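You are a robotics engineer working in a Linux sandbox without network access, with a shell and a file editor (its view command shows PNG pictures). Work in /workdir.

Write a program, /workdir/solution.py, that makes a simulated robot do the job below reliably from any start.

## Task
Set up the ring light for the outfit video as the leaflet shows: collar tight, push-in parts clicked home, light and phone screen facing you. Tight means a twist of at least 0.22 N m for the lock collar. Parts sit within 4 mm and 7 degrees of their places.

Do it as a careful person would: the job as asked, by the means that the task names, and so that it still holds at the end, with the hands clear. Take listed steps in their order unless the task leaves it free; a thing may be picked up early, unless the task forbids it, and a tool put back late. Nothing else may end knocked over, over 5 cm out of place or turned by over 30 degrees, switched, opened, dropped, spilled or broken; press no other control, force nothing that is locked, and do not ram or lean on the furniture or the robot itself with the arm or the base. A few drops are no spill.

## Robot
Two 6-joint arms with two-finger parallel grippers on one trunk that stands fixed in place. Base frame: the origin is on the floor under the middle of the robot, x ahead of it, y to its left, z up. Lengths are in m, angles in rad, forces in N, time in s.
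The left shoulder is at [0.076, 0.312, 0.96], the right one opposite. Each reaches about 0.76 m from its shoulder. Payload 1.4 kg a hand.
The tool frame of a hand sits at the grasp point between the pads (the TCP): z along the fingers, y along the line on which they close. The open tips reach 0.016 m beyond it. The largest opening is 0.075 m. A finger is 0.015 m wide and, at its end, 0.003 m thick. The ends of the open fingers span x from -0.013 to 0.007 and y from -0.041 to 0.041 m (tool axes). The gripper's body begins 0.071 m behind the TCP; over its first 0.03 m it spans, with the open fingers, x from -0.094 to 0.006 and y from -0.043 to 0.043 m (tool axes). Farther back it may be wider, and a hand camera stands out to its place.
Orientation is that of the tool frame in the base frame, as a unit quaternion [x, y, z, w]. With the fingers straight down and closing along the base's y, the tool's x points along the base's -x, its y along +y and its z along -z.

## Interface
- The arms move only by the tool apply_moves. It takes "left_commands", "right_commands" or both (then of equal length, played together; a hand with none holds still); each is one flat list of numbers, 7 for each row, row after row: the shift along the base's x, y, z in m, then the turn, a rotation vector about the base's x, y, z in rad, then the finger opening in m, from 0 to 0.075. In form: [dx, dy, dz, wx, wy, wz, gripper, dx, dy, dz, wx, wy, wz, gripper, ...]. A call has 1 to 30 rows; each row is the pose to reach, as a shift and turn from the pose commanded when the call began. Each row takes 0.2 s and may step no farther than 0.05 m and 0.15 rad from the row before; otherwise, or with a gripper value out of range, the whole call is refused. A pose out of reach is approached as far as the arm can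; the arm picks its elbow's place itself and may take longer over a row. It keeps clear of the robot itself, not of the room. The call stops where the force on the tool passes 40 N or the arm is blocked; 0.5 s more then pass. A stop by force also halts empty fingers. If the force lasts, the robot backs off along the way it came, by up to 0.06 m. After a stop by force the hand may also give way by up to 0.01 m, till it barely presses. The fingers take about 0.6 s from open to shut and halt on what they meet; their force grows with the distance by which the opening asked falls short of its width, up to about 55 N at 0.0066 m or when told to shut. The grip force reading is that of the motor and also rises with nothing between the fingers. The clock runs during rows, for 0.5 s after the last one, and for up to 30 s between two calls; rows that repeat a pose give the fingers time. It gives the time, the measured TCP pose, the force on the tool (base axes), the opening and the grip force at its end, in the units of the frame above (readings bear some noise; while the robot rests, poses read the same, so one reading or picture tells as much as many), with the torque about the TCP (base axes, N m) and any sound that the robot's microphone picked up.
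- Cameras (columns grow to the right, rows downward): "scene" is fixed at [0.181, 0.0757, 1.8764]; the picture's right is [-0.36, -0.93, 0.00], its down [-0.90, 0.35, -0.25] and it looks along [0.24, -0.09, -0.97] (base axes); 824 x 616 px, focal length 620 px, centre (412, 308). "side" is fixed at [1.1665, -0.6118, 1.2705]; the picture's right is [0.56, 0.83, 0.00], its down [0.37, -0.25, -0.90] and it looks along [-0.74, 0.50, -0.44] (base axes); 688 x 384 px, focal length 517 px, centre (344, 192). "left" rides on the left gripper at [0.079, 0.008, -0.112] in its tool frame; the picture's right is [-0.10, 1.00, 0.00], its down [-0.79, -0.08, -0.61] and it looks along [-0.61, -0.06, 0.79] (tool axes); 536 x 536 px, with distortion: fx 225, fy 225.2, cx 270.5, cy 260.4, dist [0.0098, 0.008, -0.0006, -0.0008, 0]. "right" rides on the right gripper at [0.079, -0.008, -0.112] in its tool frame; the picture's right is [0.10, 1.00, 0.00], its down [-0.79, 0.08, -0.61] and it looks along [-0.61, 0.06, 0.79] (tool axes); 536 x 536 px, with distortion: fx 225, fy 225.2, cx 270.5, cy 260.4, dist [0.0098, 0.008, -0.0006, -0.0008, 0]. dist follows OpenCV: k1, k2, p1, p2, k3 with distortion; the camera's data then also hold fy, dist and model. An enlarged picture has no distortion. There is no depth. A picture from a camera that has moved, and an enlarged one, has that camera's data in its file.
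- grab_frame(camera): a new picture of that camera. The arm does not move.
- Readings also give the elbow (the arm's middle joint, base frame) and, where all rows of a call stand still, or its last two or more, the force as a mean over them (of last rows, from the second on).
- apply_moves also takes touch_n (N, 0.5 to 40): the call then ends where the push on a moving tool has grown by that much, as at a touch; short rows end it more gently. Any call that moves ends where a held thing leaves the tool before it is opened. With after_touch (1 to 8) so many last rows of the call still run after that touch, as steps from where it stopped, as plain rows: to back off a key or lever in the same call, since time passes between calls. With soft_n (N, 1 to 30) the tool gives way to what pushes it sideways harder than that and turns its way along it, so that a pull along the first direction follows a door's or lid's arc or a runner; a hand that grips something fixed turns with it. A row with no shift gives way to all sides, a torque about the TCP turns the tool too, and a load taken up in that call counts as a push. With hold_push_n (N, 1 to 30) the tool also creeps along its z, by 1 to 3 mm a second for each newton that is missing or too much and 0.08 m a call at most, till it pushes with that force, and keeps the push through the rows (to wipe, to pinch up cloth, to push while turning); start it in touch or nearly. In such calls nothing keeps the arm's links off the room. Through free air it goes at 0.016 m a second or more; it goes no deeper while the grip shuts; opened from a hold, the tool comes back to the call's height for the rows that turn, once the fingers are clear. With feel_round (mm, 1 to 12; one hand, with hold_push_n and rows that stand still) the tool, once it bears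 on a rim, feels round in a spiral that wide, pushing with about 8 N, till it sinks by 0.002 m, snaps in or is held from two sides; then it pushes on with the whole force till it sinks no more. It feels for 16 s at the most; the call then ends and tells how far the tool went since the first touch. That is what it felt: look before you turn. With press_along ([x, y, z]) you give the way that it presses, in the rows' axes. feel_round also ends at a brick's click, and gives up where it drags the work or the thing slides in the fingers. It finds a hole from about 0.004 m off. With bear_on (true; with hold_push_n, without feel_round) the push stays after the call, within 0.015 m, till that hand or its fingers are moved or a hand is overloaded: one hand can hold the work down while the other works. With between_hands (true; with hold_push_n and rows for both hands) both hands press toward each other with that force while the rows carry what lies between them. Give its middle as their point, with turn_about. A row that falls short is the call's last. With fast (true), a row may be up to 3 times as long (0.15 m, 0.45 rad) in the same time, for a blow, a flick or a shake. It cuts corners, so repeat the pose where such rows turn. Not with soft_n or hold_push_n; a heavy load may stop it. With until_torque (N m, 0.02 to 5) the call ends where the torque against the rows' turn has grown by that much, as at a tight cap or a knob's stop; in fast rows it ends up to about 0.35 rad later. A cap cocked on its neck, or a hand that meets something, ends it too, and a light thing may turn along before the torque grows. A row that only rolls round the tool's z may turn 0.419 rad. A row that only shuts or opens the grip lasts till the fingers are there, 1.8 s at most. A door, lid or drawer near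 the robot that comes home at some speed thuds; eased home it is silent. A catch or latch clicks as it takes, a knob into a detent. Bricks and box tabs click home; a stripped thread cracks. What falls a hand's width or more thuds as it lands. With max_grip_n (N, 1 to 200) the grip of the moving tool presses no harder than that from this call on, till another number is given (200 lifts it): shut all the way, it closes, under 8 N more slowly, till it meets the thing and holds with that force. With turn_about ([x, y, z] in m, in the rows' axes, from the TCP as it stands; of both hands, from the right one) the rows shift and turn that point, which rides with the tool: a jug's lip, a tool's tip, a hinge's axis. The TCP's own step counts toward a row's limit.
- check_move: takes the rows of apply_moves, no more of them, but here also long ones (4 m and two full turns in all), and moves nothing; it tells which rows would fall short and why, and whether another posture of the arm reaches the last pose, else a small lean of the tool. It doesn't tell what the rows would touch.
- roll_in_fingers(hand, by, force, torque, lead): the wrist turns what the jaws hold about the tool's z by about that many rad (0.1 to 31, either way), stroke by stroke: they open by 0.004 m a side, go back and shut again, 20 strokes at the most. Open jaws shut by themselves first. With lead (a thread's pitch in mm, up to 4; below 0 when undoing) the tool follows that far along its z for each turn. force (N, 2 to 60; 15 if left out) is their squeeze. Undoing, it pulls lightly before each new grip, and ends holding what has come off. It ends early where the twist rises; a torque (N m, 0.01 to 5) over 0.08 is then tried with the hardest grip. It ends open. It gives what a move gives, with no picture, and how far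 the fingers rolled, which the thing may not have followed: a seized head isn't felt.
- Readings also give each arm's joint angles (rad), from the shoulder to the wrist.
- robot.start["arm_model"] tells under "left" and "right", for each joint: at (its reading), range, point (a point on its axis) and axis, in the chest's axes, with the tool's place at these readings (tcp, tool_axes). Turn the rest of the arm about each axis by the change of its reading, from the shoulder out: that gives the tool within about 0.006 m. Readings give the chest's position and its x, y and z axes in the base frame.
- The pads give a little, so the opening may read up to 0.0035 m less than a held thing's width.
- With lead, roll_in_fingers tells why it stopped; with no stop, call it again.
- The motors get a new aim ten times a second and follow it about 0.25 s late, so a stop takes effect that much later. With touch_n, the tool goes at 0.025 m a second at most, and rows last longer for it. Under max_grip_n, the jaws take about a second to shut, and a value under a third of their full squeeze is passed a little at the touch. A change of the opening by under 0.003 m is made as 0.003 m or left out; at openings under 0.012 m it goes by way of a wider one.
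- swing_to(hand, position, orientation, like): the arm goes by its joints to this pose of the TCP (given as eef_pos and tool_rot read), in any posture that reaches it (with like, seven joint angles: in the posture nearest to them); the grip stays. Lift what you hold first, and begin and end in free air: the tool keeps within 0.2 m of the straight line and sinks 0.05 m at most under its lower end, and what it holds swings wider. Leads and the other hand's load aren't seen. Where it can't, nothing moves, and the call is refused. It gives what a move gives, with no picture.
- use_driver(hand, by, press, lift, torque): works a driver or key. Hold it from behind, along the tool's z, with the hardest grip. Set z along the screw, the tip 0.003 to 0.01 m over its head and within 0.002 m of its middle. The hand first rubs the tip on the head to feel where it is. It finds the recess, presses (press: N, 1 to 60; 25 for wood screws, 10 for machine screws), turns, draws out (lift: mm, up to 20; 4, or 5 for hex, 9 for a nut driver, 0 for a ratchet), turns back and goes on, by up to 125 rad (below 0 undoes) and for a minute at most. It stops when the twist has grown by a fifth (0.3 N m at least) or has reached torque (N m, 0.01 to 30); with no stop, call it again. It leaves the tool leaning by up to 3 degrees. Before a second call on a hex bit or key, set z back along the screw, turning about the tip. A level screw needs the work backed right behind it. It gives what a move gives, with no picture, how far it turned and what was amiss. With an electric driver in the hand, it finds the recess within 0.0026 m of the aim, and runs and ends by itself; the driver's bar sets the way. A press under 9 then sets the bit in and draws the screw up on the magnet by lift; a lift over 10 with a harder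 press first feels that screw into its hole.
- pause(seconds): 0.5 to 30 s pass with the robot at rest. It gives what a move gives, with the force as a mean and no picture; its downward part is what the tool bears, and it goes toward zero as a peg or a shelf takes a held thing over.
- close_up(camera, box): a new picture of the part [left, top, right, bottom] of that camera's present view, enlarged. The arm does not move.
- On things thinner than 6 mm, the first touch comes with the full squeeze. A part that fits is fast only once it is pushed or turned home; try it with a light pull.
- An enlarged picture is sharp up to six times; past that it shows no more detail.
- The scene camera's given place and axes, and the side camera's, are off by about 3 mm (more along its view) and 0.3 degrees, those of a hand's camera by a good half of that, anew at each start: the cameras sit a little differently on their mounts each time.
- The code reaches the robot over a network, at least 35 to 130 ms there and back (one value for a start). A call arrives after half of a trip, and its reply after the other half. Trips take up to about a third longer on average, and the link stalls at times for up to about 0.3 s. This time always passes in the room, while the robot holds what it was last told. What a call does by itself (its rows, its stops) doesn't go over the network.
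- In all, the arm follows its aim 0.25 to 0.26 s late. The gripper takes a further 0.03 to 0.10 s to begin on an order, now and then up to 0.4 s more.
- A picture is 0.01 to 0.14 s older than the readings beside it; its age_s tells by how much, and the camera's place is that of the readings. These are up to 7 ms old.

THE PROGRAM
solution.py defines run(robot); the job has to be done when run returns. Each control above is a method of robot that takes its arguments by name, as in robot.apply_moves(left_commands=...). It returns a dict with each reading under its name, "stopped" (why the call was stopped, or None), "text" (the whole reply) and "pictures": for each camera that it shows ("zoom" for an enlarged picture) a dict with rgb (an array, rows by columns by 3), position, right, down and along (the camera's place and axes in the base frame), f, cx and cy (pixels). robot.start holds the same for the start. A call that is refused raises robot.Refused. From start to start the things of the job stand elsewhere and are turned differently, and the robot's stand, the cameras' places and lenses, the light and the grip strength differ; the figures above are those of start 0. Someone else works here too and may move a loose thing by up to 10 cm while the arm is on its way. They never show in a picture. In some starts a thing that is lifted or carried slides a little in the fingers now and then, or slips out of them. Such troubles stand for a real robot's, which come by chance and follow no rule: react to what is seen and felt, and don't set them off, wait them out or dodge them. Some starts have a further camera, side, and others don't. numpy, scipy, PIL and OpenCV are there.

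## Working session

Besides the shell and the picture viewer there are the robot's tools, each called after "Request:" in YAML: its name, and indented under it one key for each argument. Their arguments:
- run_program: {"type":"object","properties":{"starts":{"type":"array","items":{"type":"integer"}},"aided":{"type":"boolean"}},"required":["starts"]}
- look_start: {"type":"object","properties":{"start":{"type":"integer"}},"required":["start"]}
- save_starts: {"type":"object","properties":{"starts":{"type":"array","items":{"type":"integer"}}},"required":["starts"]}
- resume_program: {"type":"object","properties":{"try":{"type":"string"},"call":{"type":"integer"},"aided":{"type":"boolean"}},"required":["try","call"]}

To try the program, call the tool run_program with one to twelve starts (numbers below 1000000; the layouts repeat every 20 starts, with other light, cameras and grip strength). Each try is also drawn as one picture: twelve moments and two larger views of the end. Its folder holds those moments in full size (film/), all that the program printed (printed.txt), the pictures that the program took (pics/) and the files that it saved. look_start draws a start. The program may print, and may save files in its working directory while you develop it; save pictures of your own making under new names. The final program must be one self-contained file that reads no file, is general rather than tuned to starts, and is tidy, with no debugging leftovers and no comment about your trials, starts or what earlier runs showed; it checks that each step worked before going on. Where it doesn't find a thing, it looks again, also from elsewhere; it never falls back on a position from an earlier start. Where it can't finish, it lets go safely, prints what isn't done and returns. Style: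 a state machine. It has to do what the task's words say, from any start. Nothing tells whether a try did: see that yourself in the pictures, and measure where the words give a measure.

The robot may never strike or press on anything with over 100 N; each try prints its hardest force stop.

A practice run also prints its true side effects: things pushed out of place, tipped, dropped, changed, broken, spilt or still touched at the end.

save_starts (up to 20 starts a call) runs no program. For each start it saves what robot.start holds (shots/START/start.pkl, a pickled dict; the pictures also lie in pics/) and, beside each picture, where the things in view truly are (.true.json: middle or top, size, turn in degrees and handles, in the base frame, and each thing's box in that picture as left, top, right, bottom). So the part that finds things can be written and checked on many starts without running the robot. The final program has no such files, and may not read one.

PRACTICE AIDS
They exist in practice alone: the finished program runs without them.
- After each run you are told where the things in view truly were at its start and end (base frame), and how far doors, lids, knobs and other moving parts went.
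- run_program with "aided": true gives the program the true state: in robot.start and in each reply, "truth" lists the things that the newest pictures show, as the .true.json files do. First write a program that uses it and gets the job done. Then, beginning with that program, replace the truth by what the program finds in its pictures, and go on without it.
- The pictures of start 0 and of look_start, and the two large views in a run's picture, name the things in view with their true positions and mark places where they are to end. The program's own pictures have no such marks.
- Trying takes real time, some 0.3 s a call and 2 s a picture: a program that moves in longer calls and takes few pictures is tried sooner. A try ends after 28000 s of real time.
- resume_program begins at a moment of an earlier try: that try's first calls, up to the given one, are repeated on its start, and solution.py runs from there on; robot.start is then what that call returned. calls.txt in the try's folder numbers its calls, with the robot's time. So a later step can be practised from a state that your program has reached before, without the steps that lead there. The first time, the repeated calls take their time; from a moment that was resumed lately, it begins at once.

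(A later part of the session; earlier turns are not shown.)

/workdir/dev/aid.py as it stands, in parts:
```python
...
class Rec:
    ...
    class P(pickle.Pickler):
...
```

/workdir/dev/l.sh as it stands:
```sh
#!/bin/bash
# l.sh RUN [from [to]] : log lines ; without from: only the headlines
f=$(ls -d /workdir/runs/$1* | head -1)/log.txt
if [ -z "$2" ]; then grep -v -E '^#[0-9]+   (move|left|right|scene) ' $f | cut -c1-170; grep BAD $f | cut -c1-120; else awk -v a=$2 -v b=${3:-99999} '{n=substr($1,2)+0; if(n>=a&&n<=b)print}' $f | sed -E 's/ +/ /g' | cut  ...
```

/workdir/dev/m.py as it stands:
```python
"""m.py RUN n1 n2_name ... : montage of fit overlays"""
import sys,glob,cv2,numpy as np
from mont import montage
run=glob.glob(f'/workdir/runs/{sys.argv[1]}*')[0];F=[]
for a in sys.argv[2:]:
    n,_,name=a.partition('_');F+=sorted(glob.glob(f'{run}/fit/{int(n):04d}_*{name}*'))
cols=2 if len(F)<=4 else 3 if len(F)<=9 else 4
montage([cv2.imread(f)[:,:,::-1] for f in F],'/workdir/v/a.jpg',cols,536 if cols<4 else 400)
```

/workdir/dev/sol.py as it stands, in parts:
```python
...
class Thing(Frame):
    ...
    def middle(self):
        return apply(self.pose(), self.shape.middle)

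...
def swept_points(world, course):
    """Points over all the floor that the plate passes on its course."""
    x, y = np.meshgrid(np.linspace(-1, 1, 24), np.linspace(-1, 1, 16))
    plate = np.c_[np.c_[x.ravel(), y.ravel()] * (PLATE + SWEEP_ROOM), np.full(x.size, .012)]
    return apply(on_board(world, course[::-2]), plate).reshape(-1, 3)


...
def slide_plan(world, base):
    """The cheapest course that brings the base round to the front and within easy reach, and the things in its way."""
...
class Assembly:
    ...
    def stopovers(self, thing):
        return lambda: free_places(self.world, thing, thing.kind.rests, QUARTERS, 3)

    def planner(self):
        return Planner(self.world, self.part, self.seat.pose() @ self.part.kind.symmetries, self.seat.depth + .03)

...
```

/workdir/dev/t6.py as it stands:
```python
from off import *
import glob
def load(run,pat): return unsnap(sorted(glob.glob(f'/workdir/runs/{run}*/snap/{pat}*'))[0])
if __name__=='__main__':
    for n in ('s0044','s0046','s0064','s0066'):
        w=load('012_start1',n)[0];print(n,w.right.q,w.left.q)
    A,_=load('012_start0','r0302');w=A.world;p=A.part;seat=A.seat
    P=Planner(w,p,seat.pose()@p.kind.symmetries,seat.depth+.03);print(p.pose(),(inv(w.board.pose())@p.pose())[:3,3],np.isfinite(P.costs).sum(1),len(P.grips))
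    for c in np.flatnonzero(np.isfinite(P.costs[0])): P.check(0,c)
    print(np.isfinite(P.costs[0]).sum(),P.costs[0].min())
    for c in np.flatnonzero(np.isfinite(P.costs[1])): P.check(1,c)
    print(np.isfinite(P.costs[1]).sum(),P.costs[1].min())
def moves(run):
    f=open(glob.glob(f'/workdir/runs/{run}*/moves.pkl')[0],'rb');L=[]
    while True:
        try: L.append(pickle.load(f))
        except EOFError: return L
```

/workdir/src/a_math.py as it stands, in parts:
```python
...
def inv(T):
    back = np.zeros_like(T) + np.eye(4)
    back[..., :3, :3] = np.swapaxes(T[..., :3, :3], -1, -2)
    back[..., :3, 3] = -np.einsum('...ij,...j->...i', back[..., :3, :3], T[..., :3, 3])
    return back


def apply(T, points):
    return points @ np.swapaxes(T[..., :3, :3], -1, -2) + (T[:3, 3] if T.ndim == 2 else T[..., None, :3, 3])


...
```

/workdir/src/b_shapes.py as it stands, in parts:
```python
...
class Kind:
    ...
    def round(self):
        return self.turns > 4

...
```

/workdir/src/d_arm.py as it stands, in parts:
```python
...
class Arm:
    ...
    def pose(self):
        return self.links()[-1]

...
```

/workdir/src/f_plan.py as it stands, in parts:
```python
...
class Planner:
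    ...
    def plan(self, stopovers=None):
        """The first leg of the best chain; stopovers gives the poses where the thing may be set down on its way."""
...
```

View /workdir/v/a.jpg

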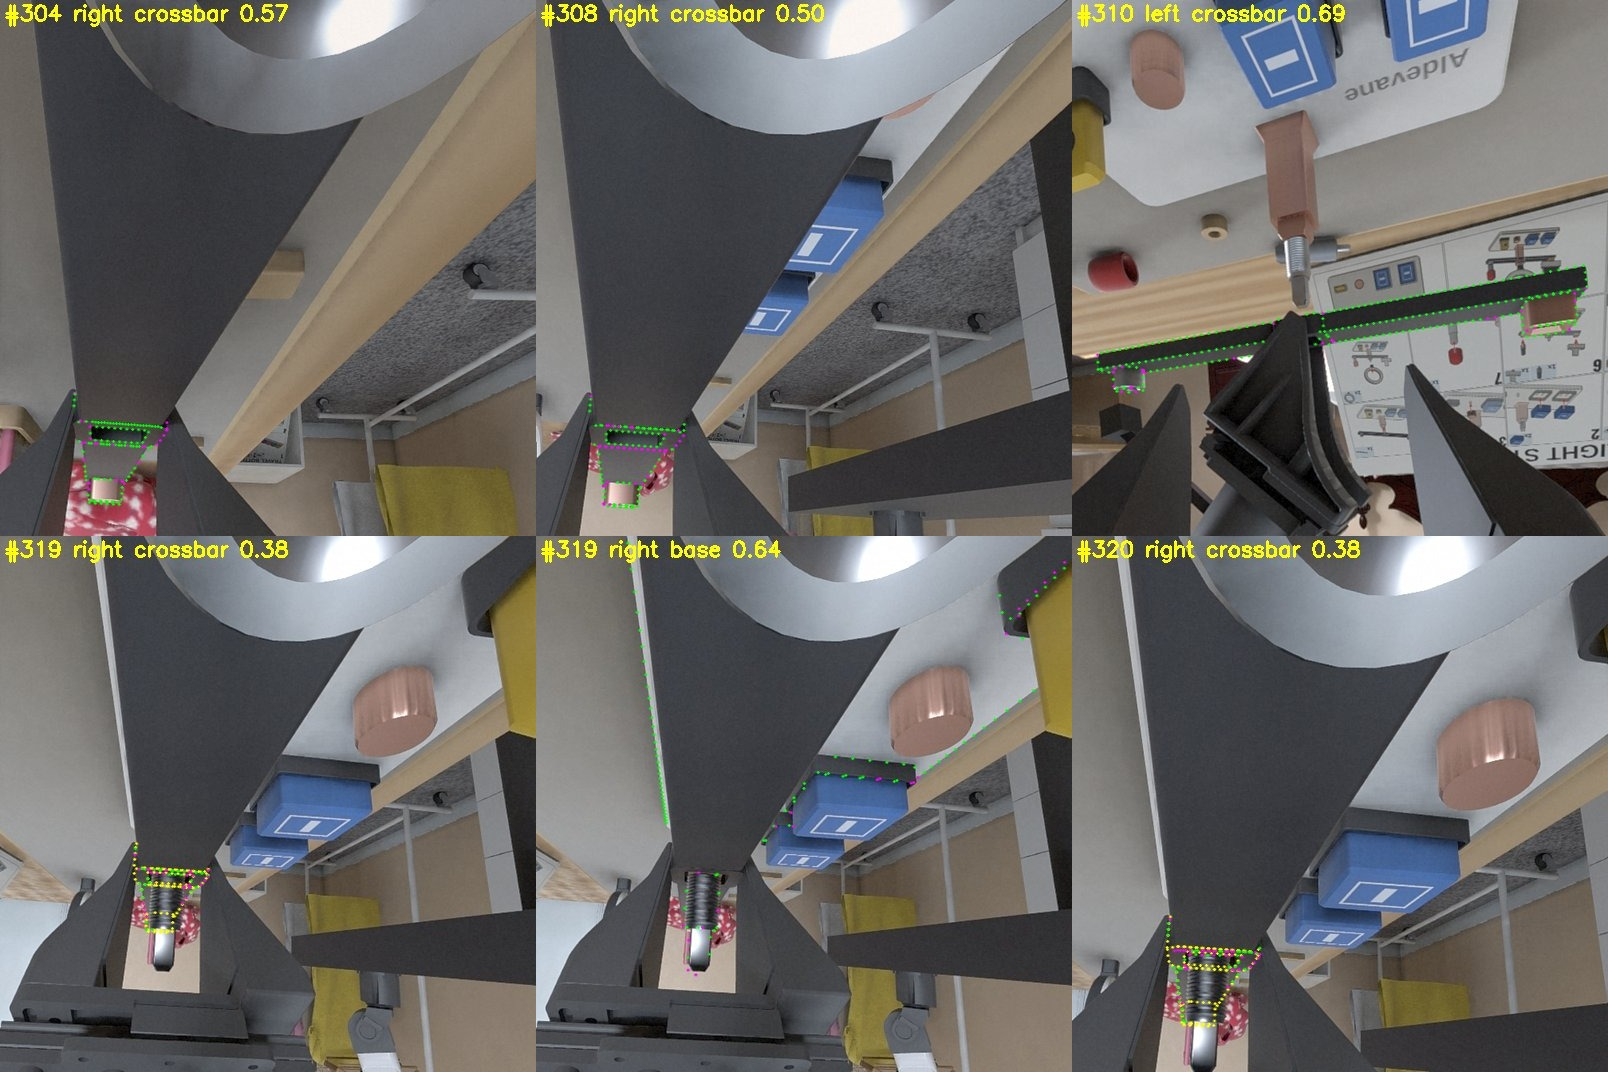

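```bash
cd /workdir/dev; grep -E 'STATE|SETBACK|PLAN' ../runs/027_start24/log.txt | cut -c1-150 | head; grep -E 'STATE|SETBACK|PLAN|SEATED' ../runs/027_start21/log.txt | cut -c1-150 | head -64; cat t5.py | head -40; cat off.py
```

```text
#0 STATE survey battery t 0.0 wall 0
#34 STATE place_base battery t 60.8 wall 75
#36 SETBACK there is no room for the crossbar in ['place_base', 'set_aside', '__init__']
#36 STATE recover battery t 65.1 wall 80
#38 STATE survey battery t 69.5 wall 83
#52 STATE place_base battery t 73.6 wall 98
#54 SETBACK there is no room for the crossbar in ['place_base', 'set_aside', '__init__']
#54 STATE recover battery t 81.8 wall 103
#56 STATE survey battery t 86.0 wall 106
#70 STATE place_base battery t 90.0 wall 119
#0 STATE survey battery t 0.0 wall 0
#34 STATE place_base battery t 67.8 wall 81
#57 STATE survey battery t 103.0 wall 124
#71 STATE place_base battery t 103.0 wall 137
#73 STATE fetch battery t 103.0 wall 139
#75 PLAN battery right legs 1 price 1.8 w 0.04 tilt 2 -> 0 cpu0.6
#83 STATE insert battery t 125.0 wall 154
#103 STATE inspect battery t 156.2 wall 185
#104 SEATED battery True True [-91.83 -36.59  18.11] tilt 0.4
#107 STATE fetch second battery t 156.2 wall 189
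#109 PLAN second battery right legs 1 price 1.9 w 0.05 tilt 1 -> 0 cpu0.7
#118 STATE insert second battery t 175.1 wall 203
#137 STATE inspect second battery t 209.6 wall 233
#138 SEATED second battery True True [-24.17 -36.16  17.44] tilt 2.9
#139 STATE fetch remote t 209.6 wall 235
#141 PLAN remote right legs 2 price 34.2 w 0.032 tilt 47 -> 0 cpu0.3
#150 STATE relay remote t 228.3 wall 249
#159 STATE fetch remote t 245.0 wall 263
#161 PLAN remote right legs 3 price 62.9 w 0.032 tilt 40 -> 10 cpu0.8
#172 STATE relay remote t 266.2 wall 278
#181 STATE fetch remote t 281.5 wall 293
#183 PLAN remote right legs 2 price 18.6 w 0.032 tilt 27 -> 10 cpu0.5
#194 STATE relay remote t 301.8 wall 309
#203 STATE fetch remote t 320.1 wall 328
#206 PLAN remote right legs 3 price 59.6 w 0.032 tilt 60 -> 10 cpu0.9
#218 STATE relay remote t 347.4 wall 348
#228 STATE fetch remote t 361.7 wall 366
#230 PLAN remote right legs 2 price 35.7 w 0.032 tilt 30 -> 10 cpu0.8
#239 STATE relay remote t 383.6 wall 383
#248 STATE fetch remote t 401.6 wall 400
#251 PLAN remote right legs 1 price 0.9 w 0.032 tilt 10 -> 10 cpu0.0
#259 STATE insert remote t 421.2 wall 416
#277 STATE inspect remote t 449.7 wall 447
#278 SEATED remote True False [ 97.45 -37.05  15.92] tilt 0.7
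#279 STATE fetch knob t 449.7 wall 448
#281 PLAN knob right legs 1 price 3.8 w 0.026000000000000002 tilt 0 -> 0 cpu2.8
#291 STATE insert knob t 467.7 wall 465
#307 STATE inspect knob t 489.9 wall 491
#308 SEATED knob True True [ 42.03 -36.15  15.23] tilt 0.5
#309 STATE fetch crossbar t 489.9 wall 493
#312 PLAN crossbar right legs 1 price 30.6 w 0.032 tilt 19 -> 10 cpu0.3
#325 STATE insert crossbar t 522.9 wall 519
#346 STATE inspect crossbar t 565.5 wall 566
#347 SEATED crossbar True False [-1.35 45.38 75.74] tilt 1.4
#349 STATE fetch collar t 565.5 wall 570
#351 PLAN collar right legs 1 price 3.1 w 0.038 tilt 15 -> 15 cpu1.4
#362 STATE insert collar t 587.5 wall 589
#375 STATE inspect collar t 608.5 wall 617
#376 SEATED collar True False [ 0.63 44.14 95.76] tilt 0.3
#376 STATE screw collar t 608.5 wall 617
#483 STATE fetch cradle t 873.4 wall 944
#483 PLAN cradle left legs 1 price 1.4 w 0.0277 tilt 19 -> 20 cpu0.1
#494 STATE insert cradle t 892.0 wall 960
#511 STATE inspect cradle t 916.2 wall 994
#512 SEATED cradle True True [-135.19   -0.82   10.47] tilt 2.1
#514 STATE fetch microphone t 916.2 wall 997
#517 PLAN microphone right legs 1 price 7.0 w 0.022 tilt 10 -> 79 cpu0.5
#526 STATE insert microphone t 939.7 wall 1017
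#546 STATE inspect microphone t 970.9 wall 1057
#547 SEATED microphone True False [137.08   2.48  13.67] tilt 1.0
#547 STATE press microphone t 970.9 wall 1058
#547 PLAN microphone right legs 1 price 0.5 w 0.022 tilt 0 -> 0 cpu0.0
#559 STATE inspect microphone t 991.3 wall 1082
#560 SEATED microphone True True [135.88  -0.02  10.85] tilt 0.0
from off import *
for n in range(20):
    w,T=offline(n);base=T['base'];t=time.process_time();out=f'{n} '
    try:
        course,block=slide_plan(w,base);out+=f'{course[0]*[1e3,1e3,57]} -> {course[-1]*1e3} n{len(course)} cost {working_cost(w,course[-1:])} move {[b.name for b in block]} cpu{time.process_time()-t:.1f}'
        for b in block: b.known=False
        while len(course)>1:
            leg,cut=slide_grip(w,base,course);out+=f' | {leg.arm.side} {cut} tilt{np.degrees(np.arccos(-leg.grip[2,2])):.0f}';course=course[cut-1:];base.put(on_board(w,course[0]),1,1)
    except Setback as e: out+=str(e)
    print(out,'cpu%.1f'%(time.process_time()-t),len(T))
"""offline world from the truth files (no robot)"""
from aid import *
import json
class Stub:
    def __init__(s,n): s.start=pickle.load(open(f'/workdir/shots/{n}/start.pkl','rb'));s.n=0
def truths(n):
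    out=[]
    for cam in ('scene','side','left','right'):
        fn=f'/workdir/shots/{n}/pics/000_{cam}.true.json'
        if os.path.exists(fn): out+=[o for o in json.load(open(fn))['things'] if not any(o['name']==p['name'] and norm(np.subtract(o['centre'],p['centre']))<.01 for p in out)]
    return out
def offline(n):
    w=World(Stub(n));tr=truths(n);T={}
    for a in w.arms: a.note_angles(a.home.copy())
    b=[o for o in tr if o['name'] in('phone','ring light')][0];w.board.put(shift([*b['centre'][:2],.729])@turn(2,np.radians(b['yaw']))@shift([.345,.02,0] if b['name']=='phone' else [.3,-.1,0]),1,.1);B=w.board.pose()
    if not any(o['name']=='leaflet' for o in tr): tr.append(dict(name='leaflet',centre=apply(B,np.array([-.02,.3,0])),yaw=b['yaw']))
    for o in tr:
        if o['name']=='floral shorts': w.fixtures.append(Hulls(np.array([[*c[:2],z] for c in o['corners']+o['own_corners'] for z in(.72,o['top_z'])])).cloud)
        if o['name']=='leaflet': w.fixtures.append(Hulls(apply(shift([*o['centre'][:2],.72])@turn(2,np.radians(o['yaw'])),np.array([(x,y,z) for x in(-.2,.2) for y,z in((-.085,0),(.02,.26),(.04,.26),(.085,0))]))).cloud)
        m=[k for k,v in TRUE.items() if v==o['name'] and k!='board']
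        if not m: continue
        m=m[0];k=KINDS[m];name='second battery' if m in T else m;t=T[name]=w.add(name,k);R=turn(2,np.radians(o['yaw']))
        if o['tilt']>50: R=R@turn(0,PI/2)
        t.put(shift(o['centre'])@R@shift(-k.shape.middle),1,1)
    for name,p in (('ring',(-.3,.1,0)),('phone',(-.345,-.02,0)),('cradle',(-.215,-.02,0))):
        if name not in T: T[name]=w.add(name,KINDS[name]);T[name].put(B@shift(p),1,1)
    return w,T
```

```bash
cd /workdir/dev; cat > top.py <<'E'
from t6 import *
def draw(w,extra=(),text='',S=800):
    im=np.full((int(.56*S),int(1.1*S),3),255,'u1');back=inv(w.board.pose())
    def px(p): l=apply(back,p);return np.c_[(l[:,0]+.55)*S,(.33-l[:,1])*S].astype(int)
    def dots(p,c):
        u=px(p);u=u[((u>=0)&(u<im.shape[1::-1])).all(1)];im[u[:,1],u[:,0]]=c
    for p,c in extra: dots(p,c)
    for f in w.fixtures: dots(f,(160,160,160))
    for t in w.things:
        if t.known: dots(apply(t.pose(),t.shape.cloud),(0,0,0) if t.kind.loose else (120,120,120))
    for t in w.things:
        if t.known and t.kind.loose: cv2.putText(im,t.name[:4],tuple(px(t.middle()[None])[0]),0,.4,(200,0,0),1)
    for a in w.arms:
        for r in (.4,.5): cv2.circle(im,tuple(px(a.shoulder[None])[0]),int(r*S),(0,200,200),1)
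    cv2.putText(im,text,(4,16),0,.55,(0,0,200),1);return im
def sheet(ims,cols=2):
    ims=ims+[ims[0]*0]*(-len(ims)%cols);cv2.imwrite('/workdir/v/a.png',np.vstack([np.hstack(ims[i:i+cols]) for i in range(0,len(ims),cols)]))
E
cat > t16.py <<'E'
from top import *
ims=[]
A,_=load('027_start24','r0034');w=A.world;course,block=slide_plan(w,A.base);print([b.name for b in block],course[0],course[-1])
ims.append(draw(w,[(swept_points(w,course),(0,200,0))],'24'))
for r in ('r0139','r0159','r0181','r0203','r0228'):
    A,_=load('027_start21',r);w=A.world;p=A.part;P=A.planner();P.plan(A.stopovers(p));ch=P.chain
    print(r,'up',p.pose()[2,:3].round(1),'front',(-p.pose()[:3,1]).round(1),[(round(float(P.costs[a,k]),1),round(float(P.costs[b,k]),1),P.poses[b][2,:3].round(0)) for a,k,b in ch])
    ims.append(draw(w,[(apply(P.poses[b],p.shape.cloud),(0,0,255)) for a,k,b in ch],r))
sheet(ims)
E
python t16.py | grep -v PLAN
```

```text
['crossbar'] [-0.    0.04 -0.  ] [ 0.06 -0.07  0.  ]
r0139 up [0. 1. 0.] front [-0. -0. -1.] [(20.6, 1.2, array([0., 0., 1.])), (0.6, 0.1, array([ 0., -0.,  1.]))]
r0159 up [-0. -0.  1.] front [ 0. -1.  0.] [(0.4, 0.1, array([-0., -0.,  1.]))]
r0181 up [0. 1. 0.] front [-0.  0. -1.] [(21.8, 1.8, array([-0., -0.,  1.])), (0.7, 0.2, array([-0., -0.,  1.]))]
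r0203 up [ 0. -0.  1.] front [0.7 0.7 0. ] [(0.6, 0.2, array([-0., -0.,  1.]))]
r0228 up [-0.  1.  0.] front [-0.  0. -1.] [(19.5, 1.8, array([-0., -0.,  1.])), (0.7, 0.2, array([-0., -0.,  1.]))]
```

View /workdir/v/a.png

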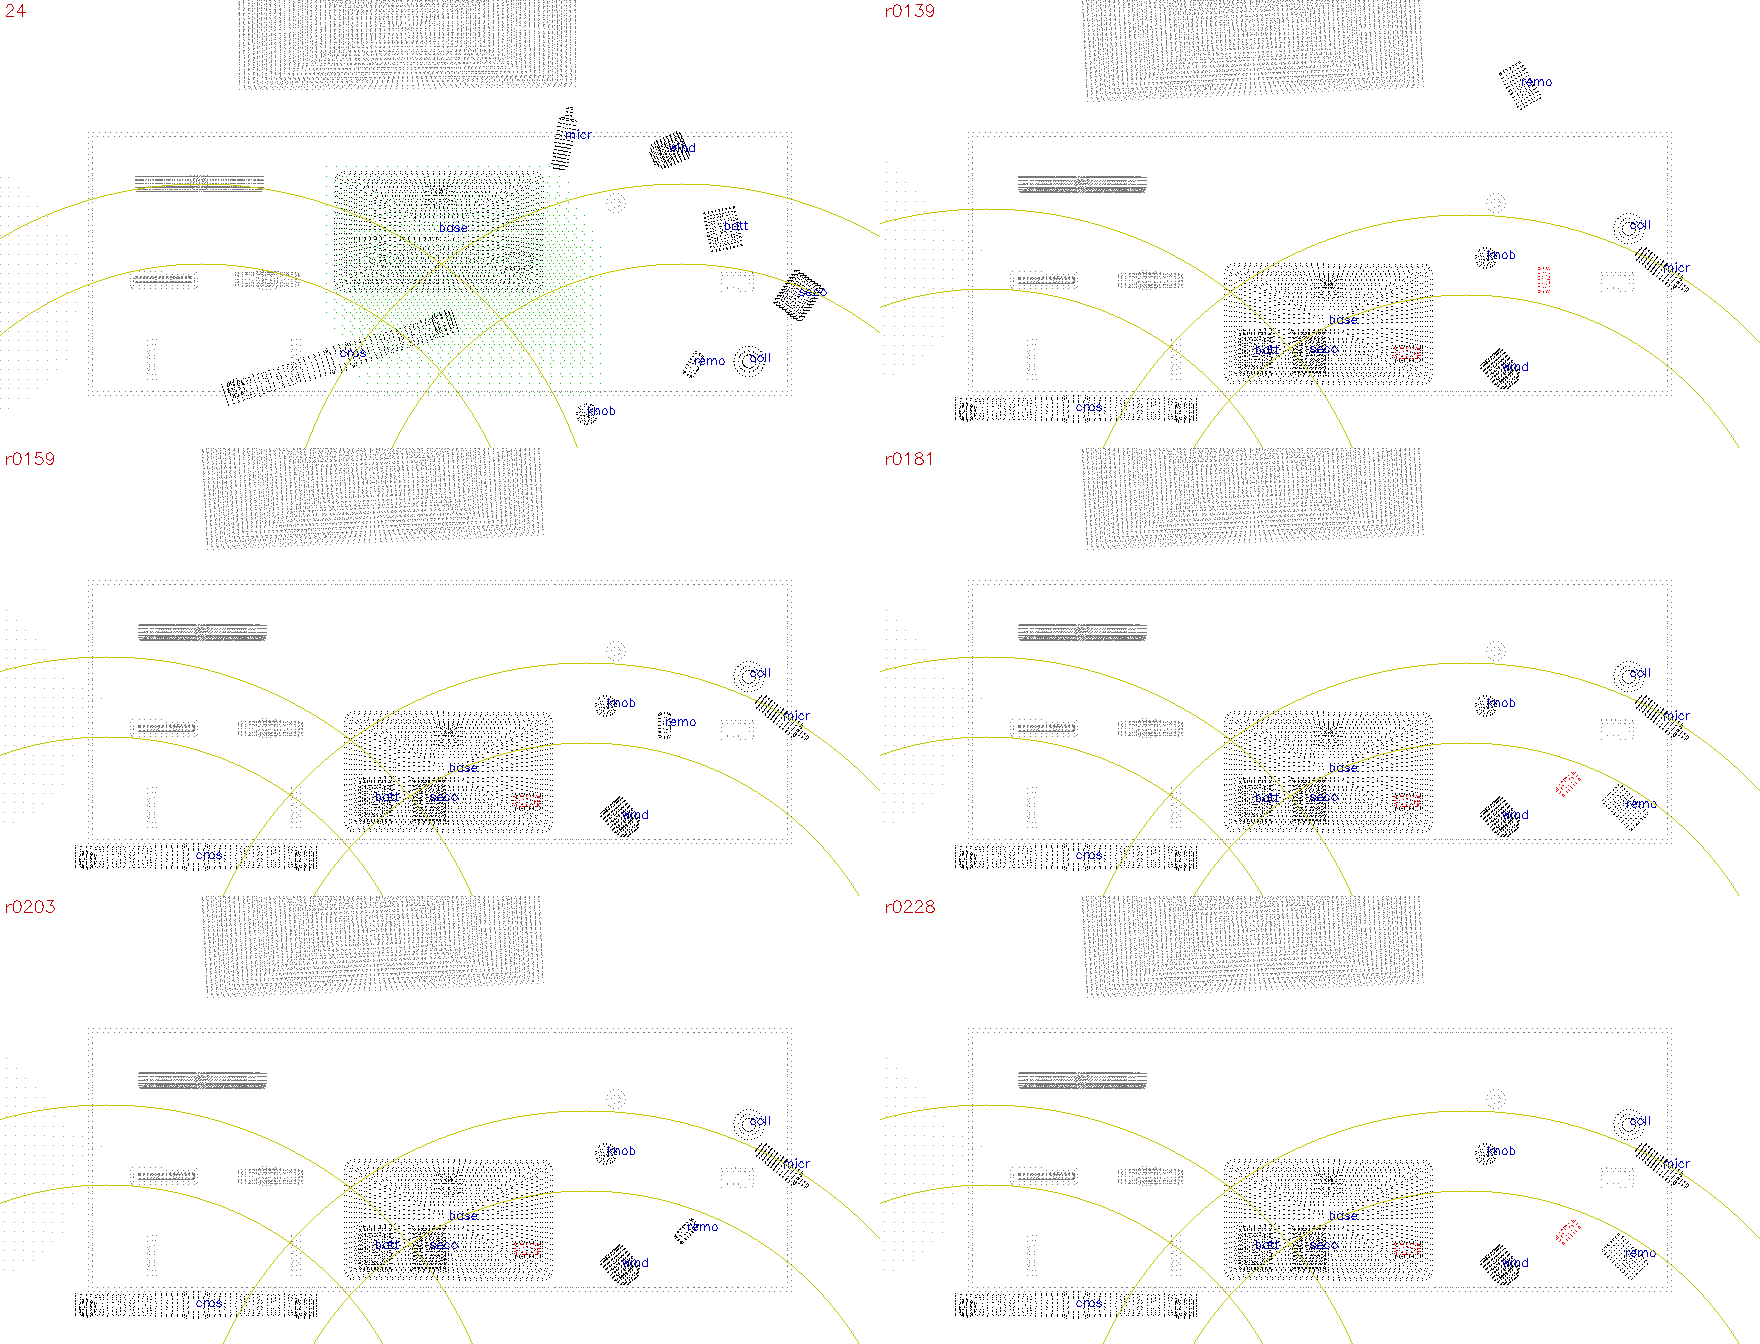

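```bash
cd /workdir/dev; ./l.sh 027_start21 158 161 | cut -c1-190; ./l.sh 027_start21 203 206 | cut -c1-190;./l.sh 027_start21 248 251 | cut -c1-190; python m.py 027_start21 158_remote 161_remote 202_remote 205_remote 206_remote 251_remote
```

```text
#158 right remote ok q0.59 s1 n263 moved [ 3.1 -0.8 2.4] 0.6deg err [-7. -1.1 2.2] cpu0.3
#159 STATE fetch remote t 245.0 wall 263
#160 move right 18 travel visit at [ 447. -442. 838.] short [-2.3 -0.5 -0.8] 0.4deg F [-3. 2. -1.] w49.1
#161 guises 0.42/0.65/0.35/1 0.42/0.66/0.36/1 0.46/0.73/0.40/180 0.46/0.73/0.41/180 0.42/0.66/0.36/1 0.31/0.49/0.25/1 0.42/0.73/0.27/180
#161 right remote ok q0.73 s0 n303 moved [ 0.1 0.2 -0.1] 0.1deg err [-6.3 -3.7 -2.1] cpu0.2
#161 PLAN remote right legs 3 price 62.9 w 0.032 tilt 40 -> 10 cpu0.8
#203 STATE fetch remote t 320.1 wall 328
#205 move right 31 travel visit at [ 431. -382. 847.] short [-1.4 -0. -2.3] 0.6deg F [-2. -1. -1.] w49.1
#206 guises 0.48/0.63/0.33/2 0.48/0.64/0.34/2 0.50/0.75/0.41/180 0.50/0.75/0.41/180 0.48/0.63/0.33/2 0.35/0.49/0.23/2 0.48/0.76/0.28/180
#206 right remote ok q0.75 s0 n284 moved [-0. -0.1 -0.1] 0.1deg err [-7.3 -3.5 -1.7] cpu0.2
#206 PLAN remote right legs 3 price 59.6 w 0.032 tilt 60 -> 10 cpu0.9
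#248 STATE fetch remote t 401.6 wall 400
#250 move right 34 travel visit at [ 433. -364. 833.] short [ 1.6 0.5 -0.6] 0.5deg F [-4. -1. -1.] w49.1
#251 guises 0.49/0.70/0.40/1 0.51/0.71/0.54/0 0.51/0.71/0.55/0 0.51/0.71/0.55/0 0.49/0.65/0.20/179 0.36/0.47/0.10/179 0.49/0.70/0.40/1
#251 right remote ok q0.71 s0 n351 moved [-0. -0. -0.] 0.0deg err [-7.4 -3.4 -1.5] cpu0.2
#251 PLAN remote right legs 1 price 0.9 w 0.032 tilt 10 -> 10 cpu0.0
```

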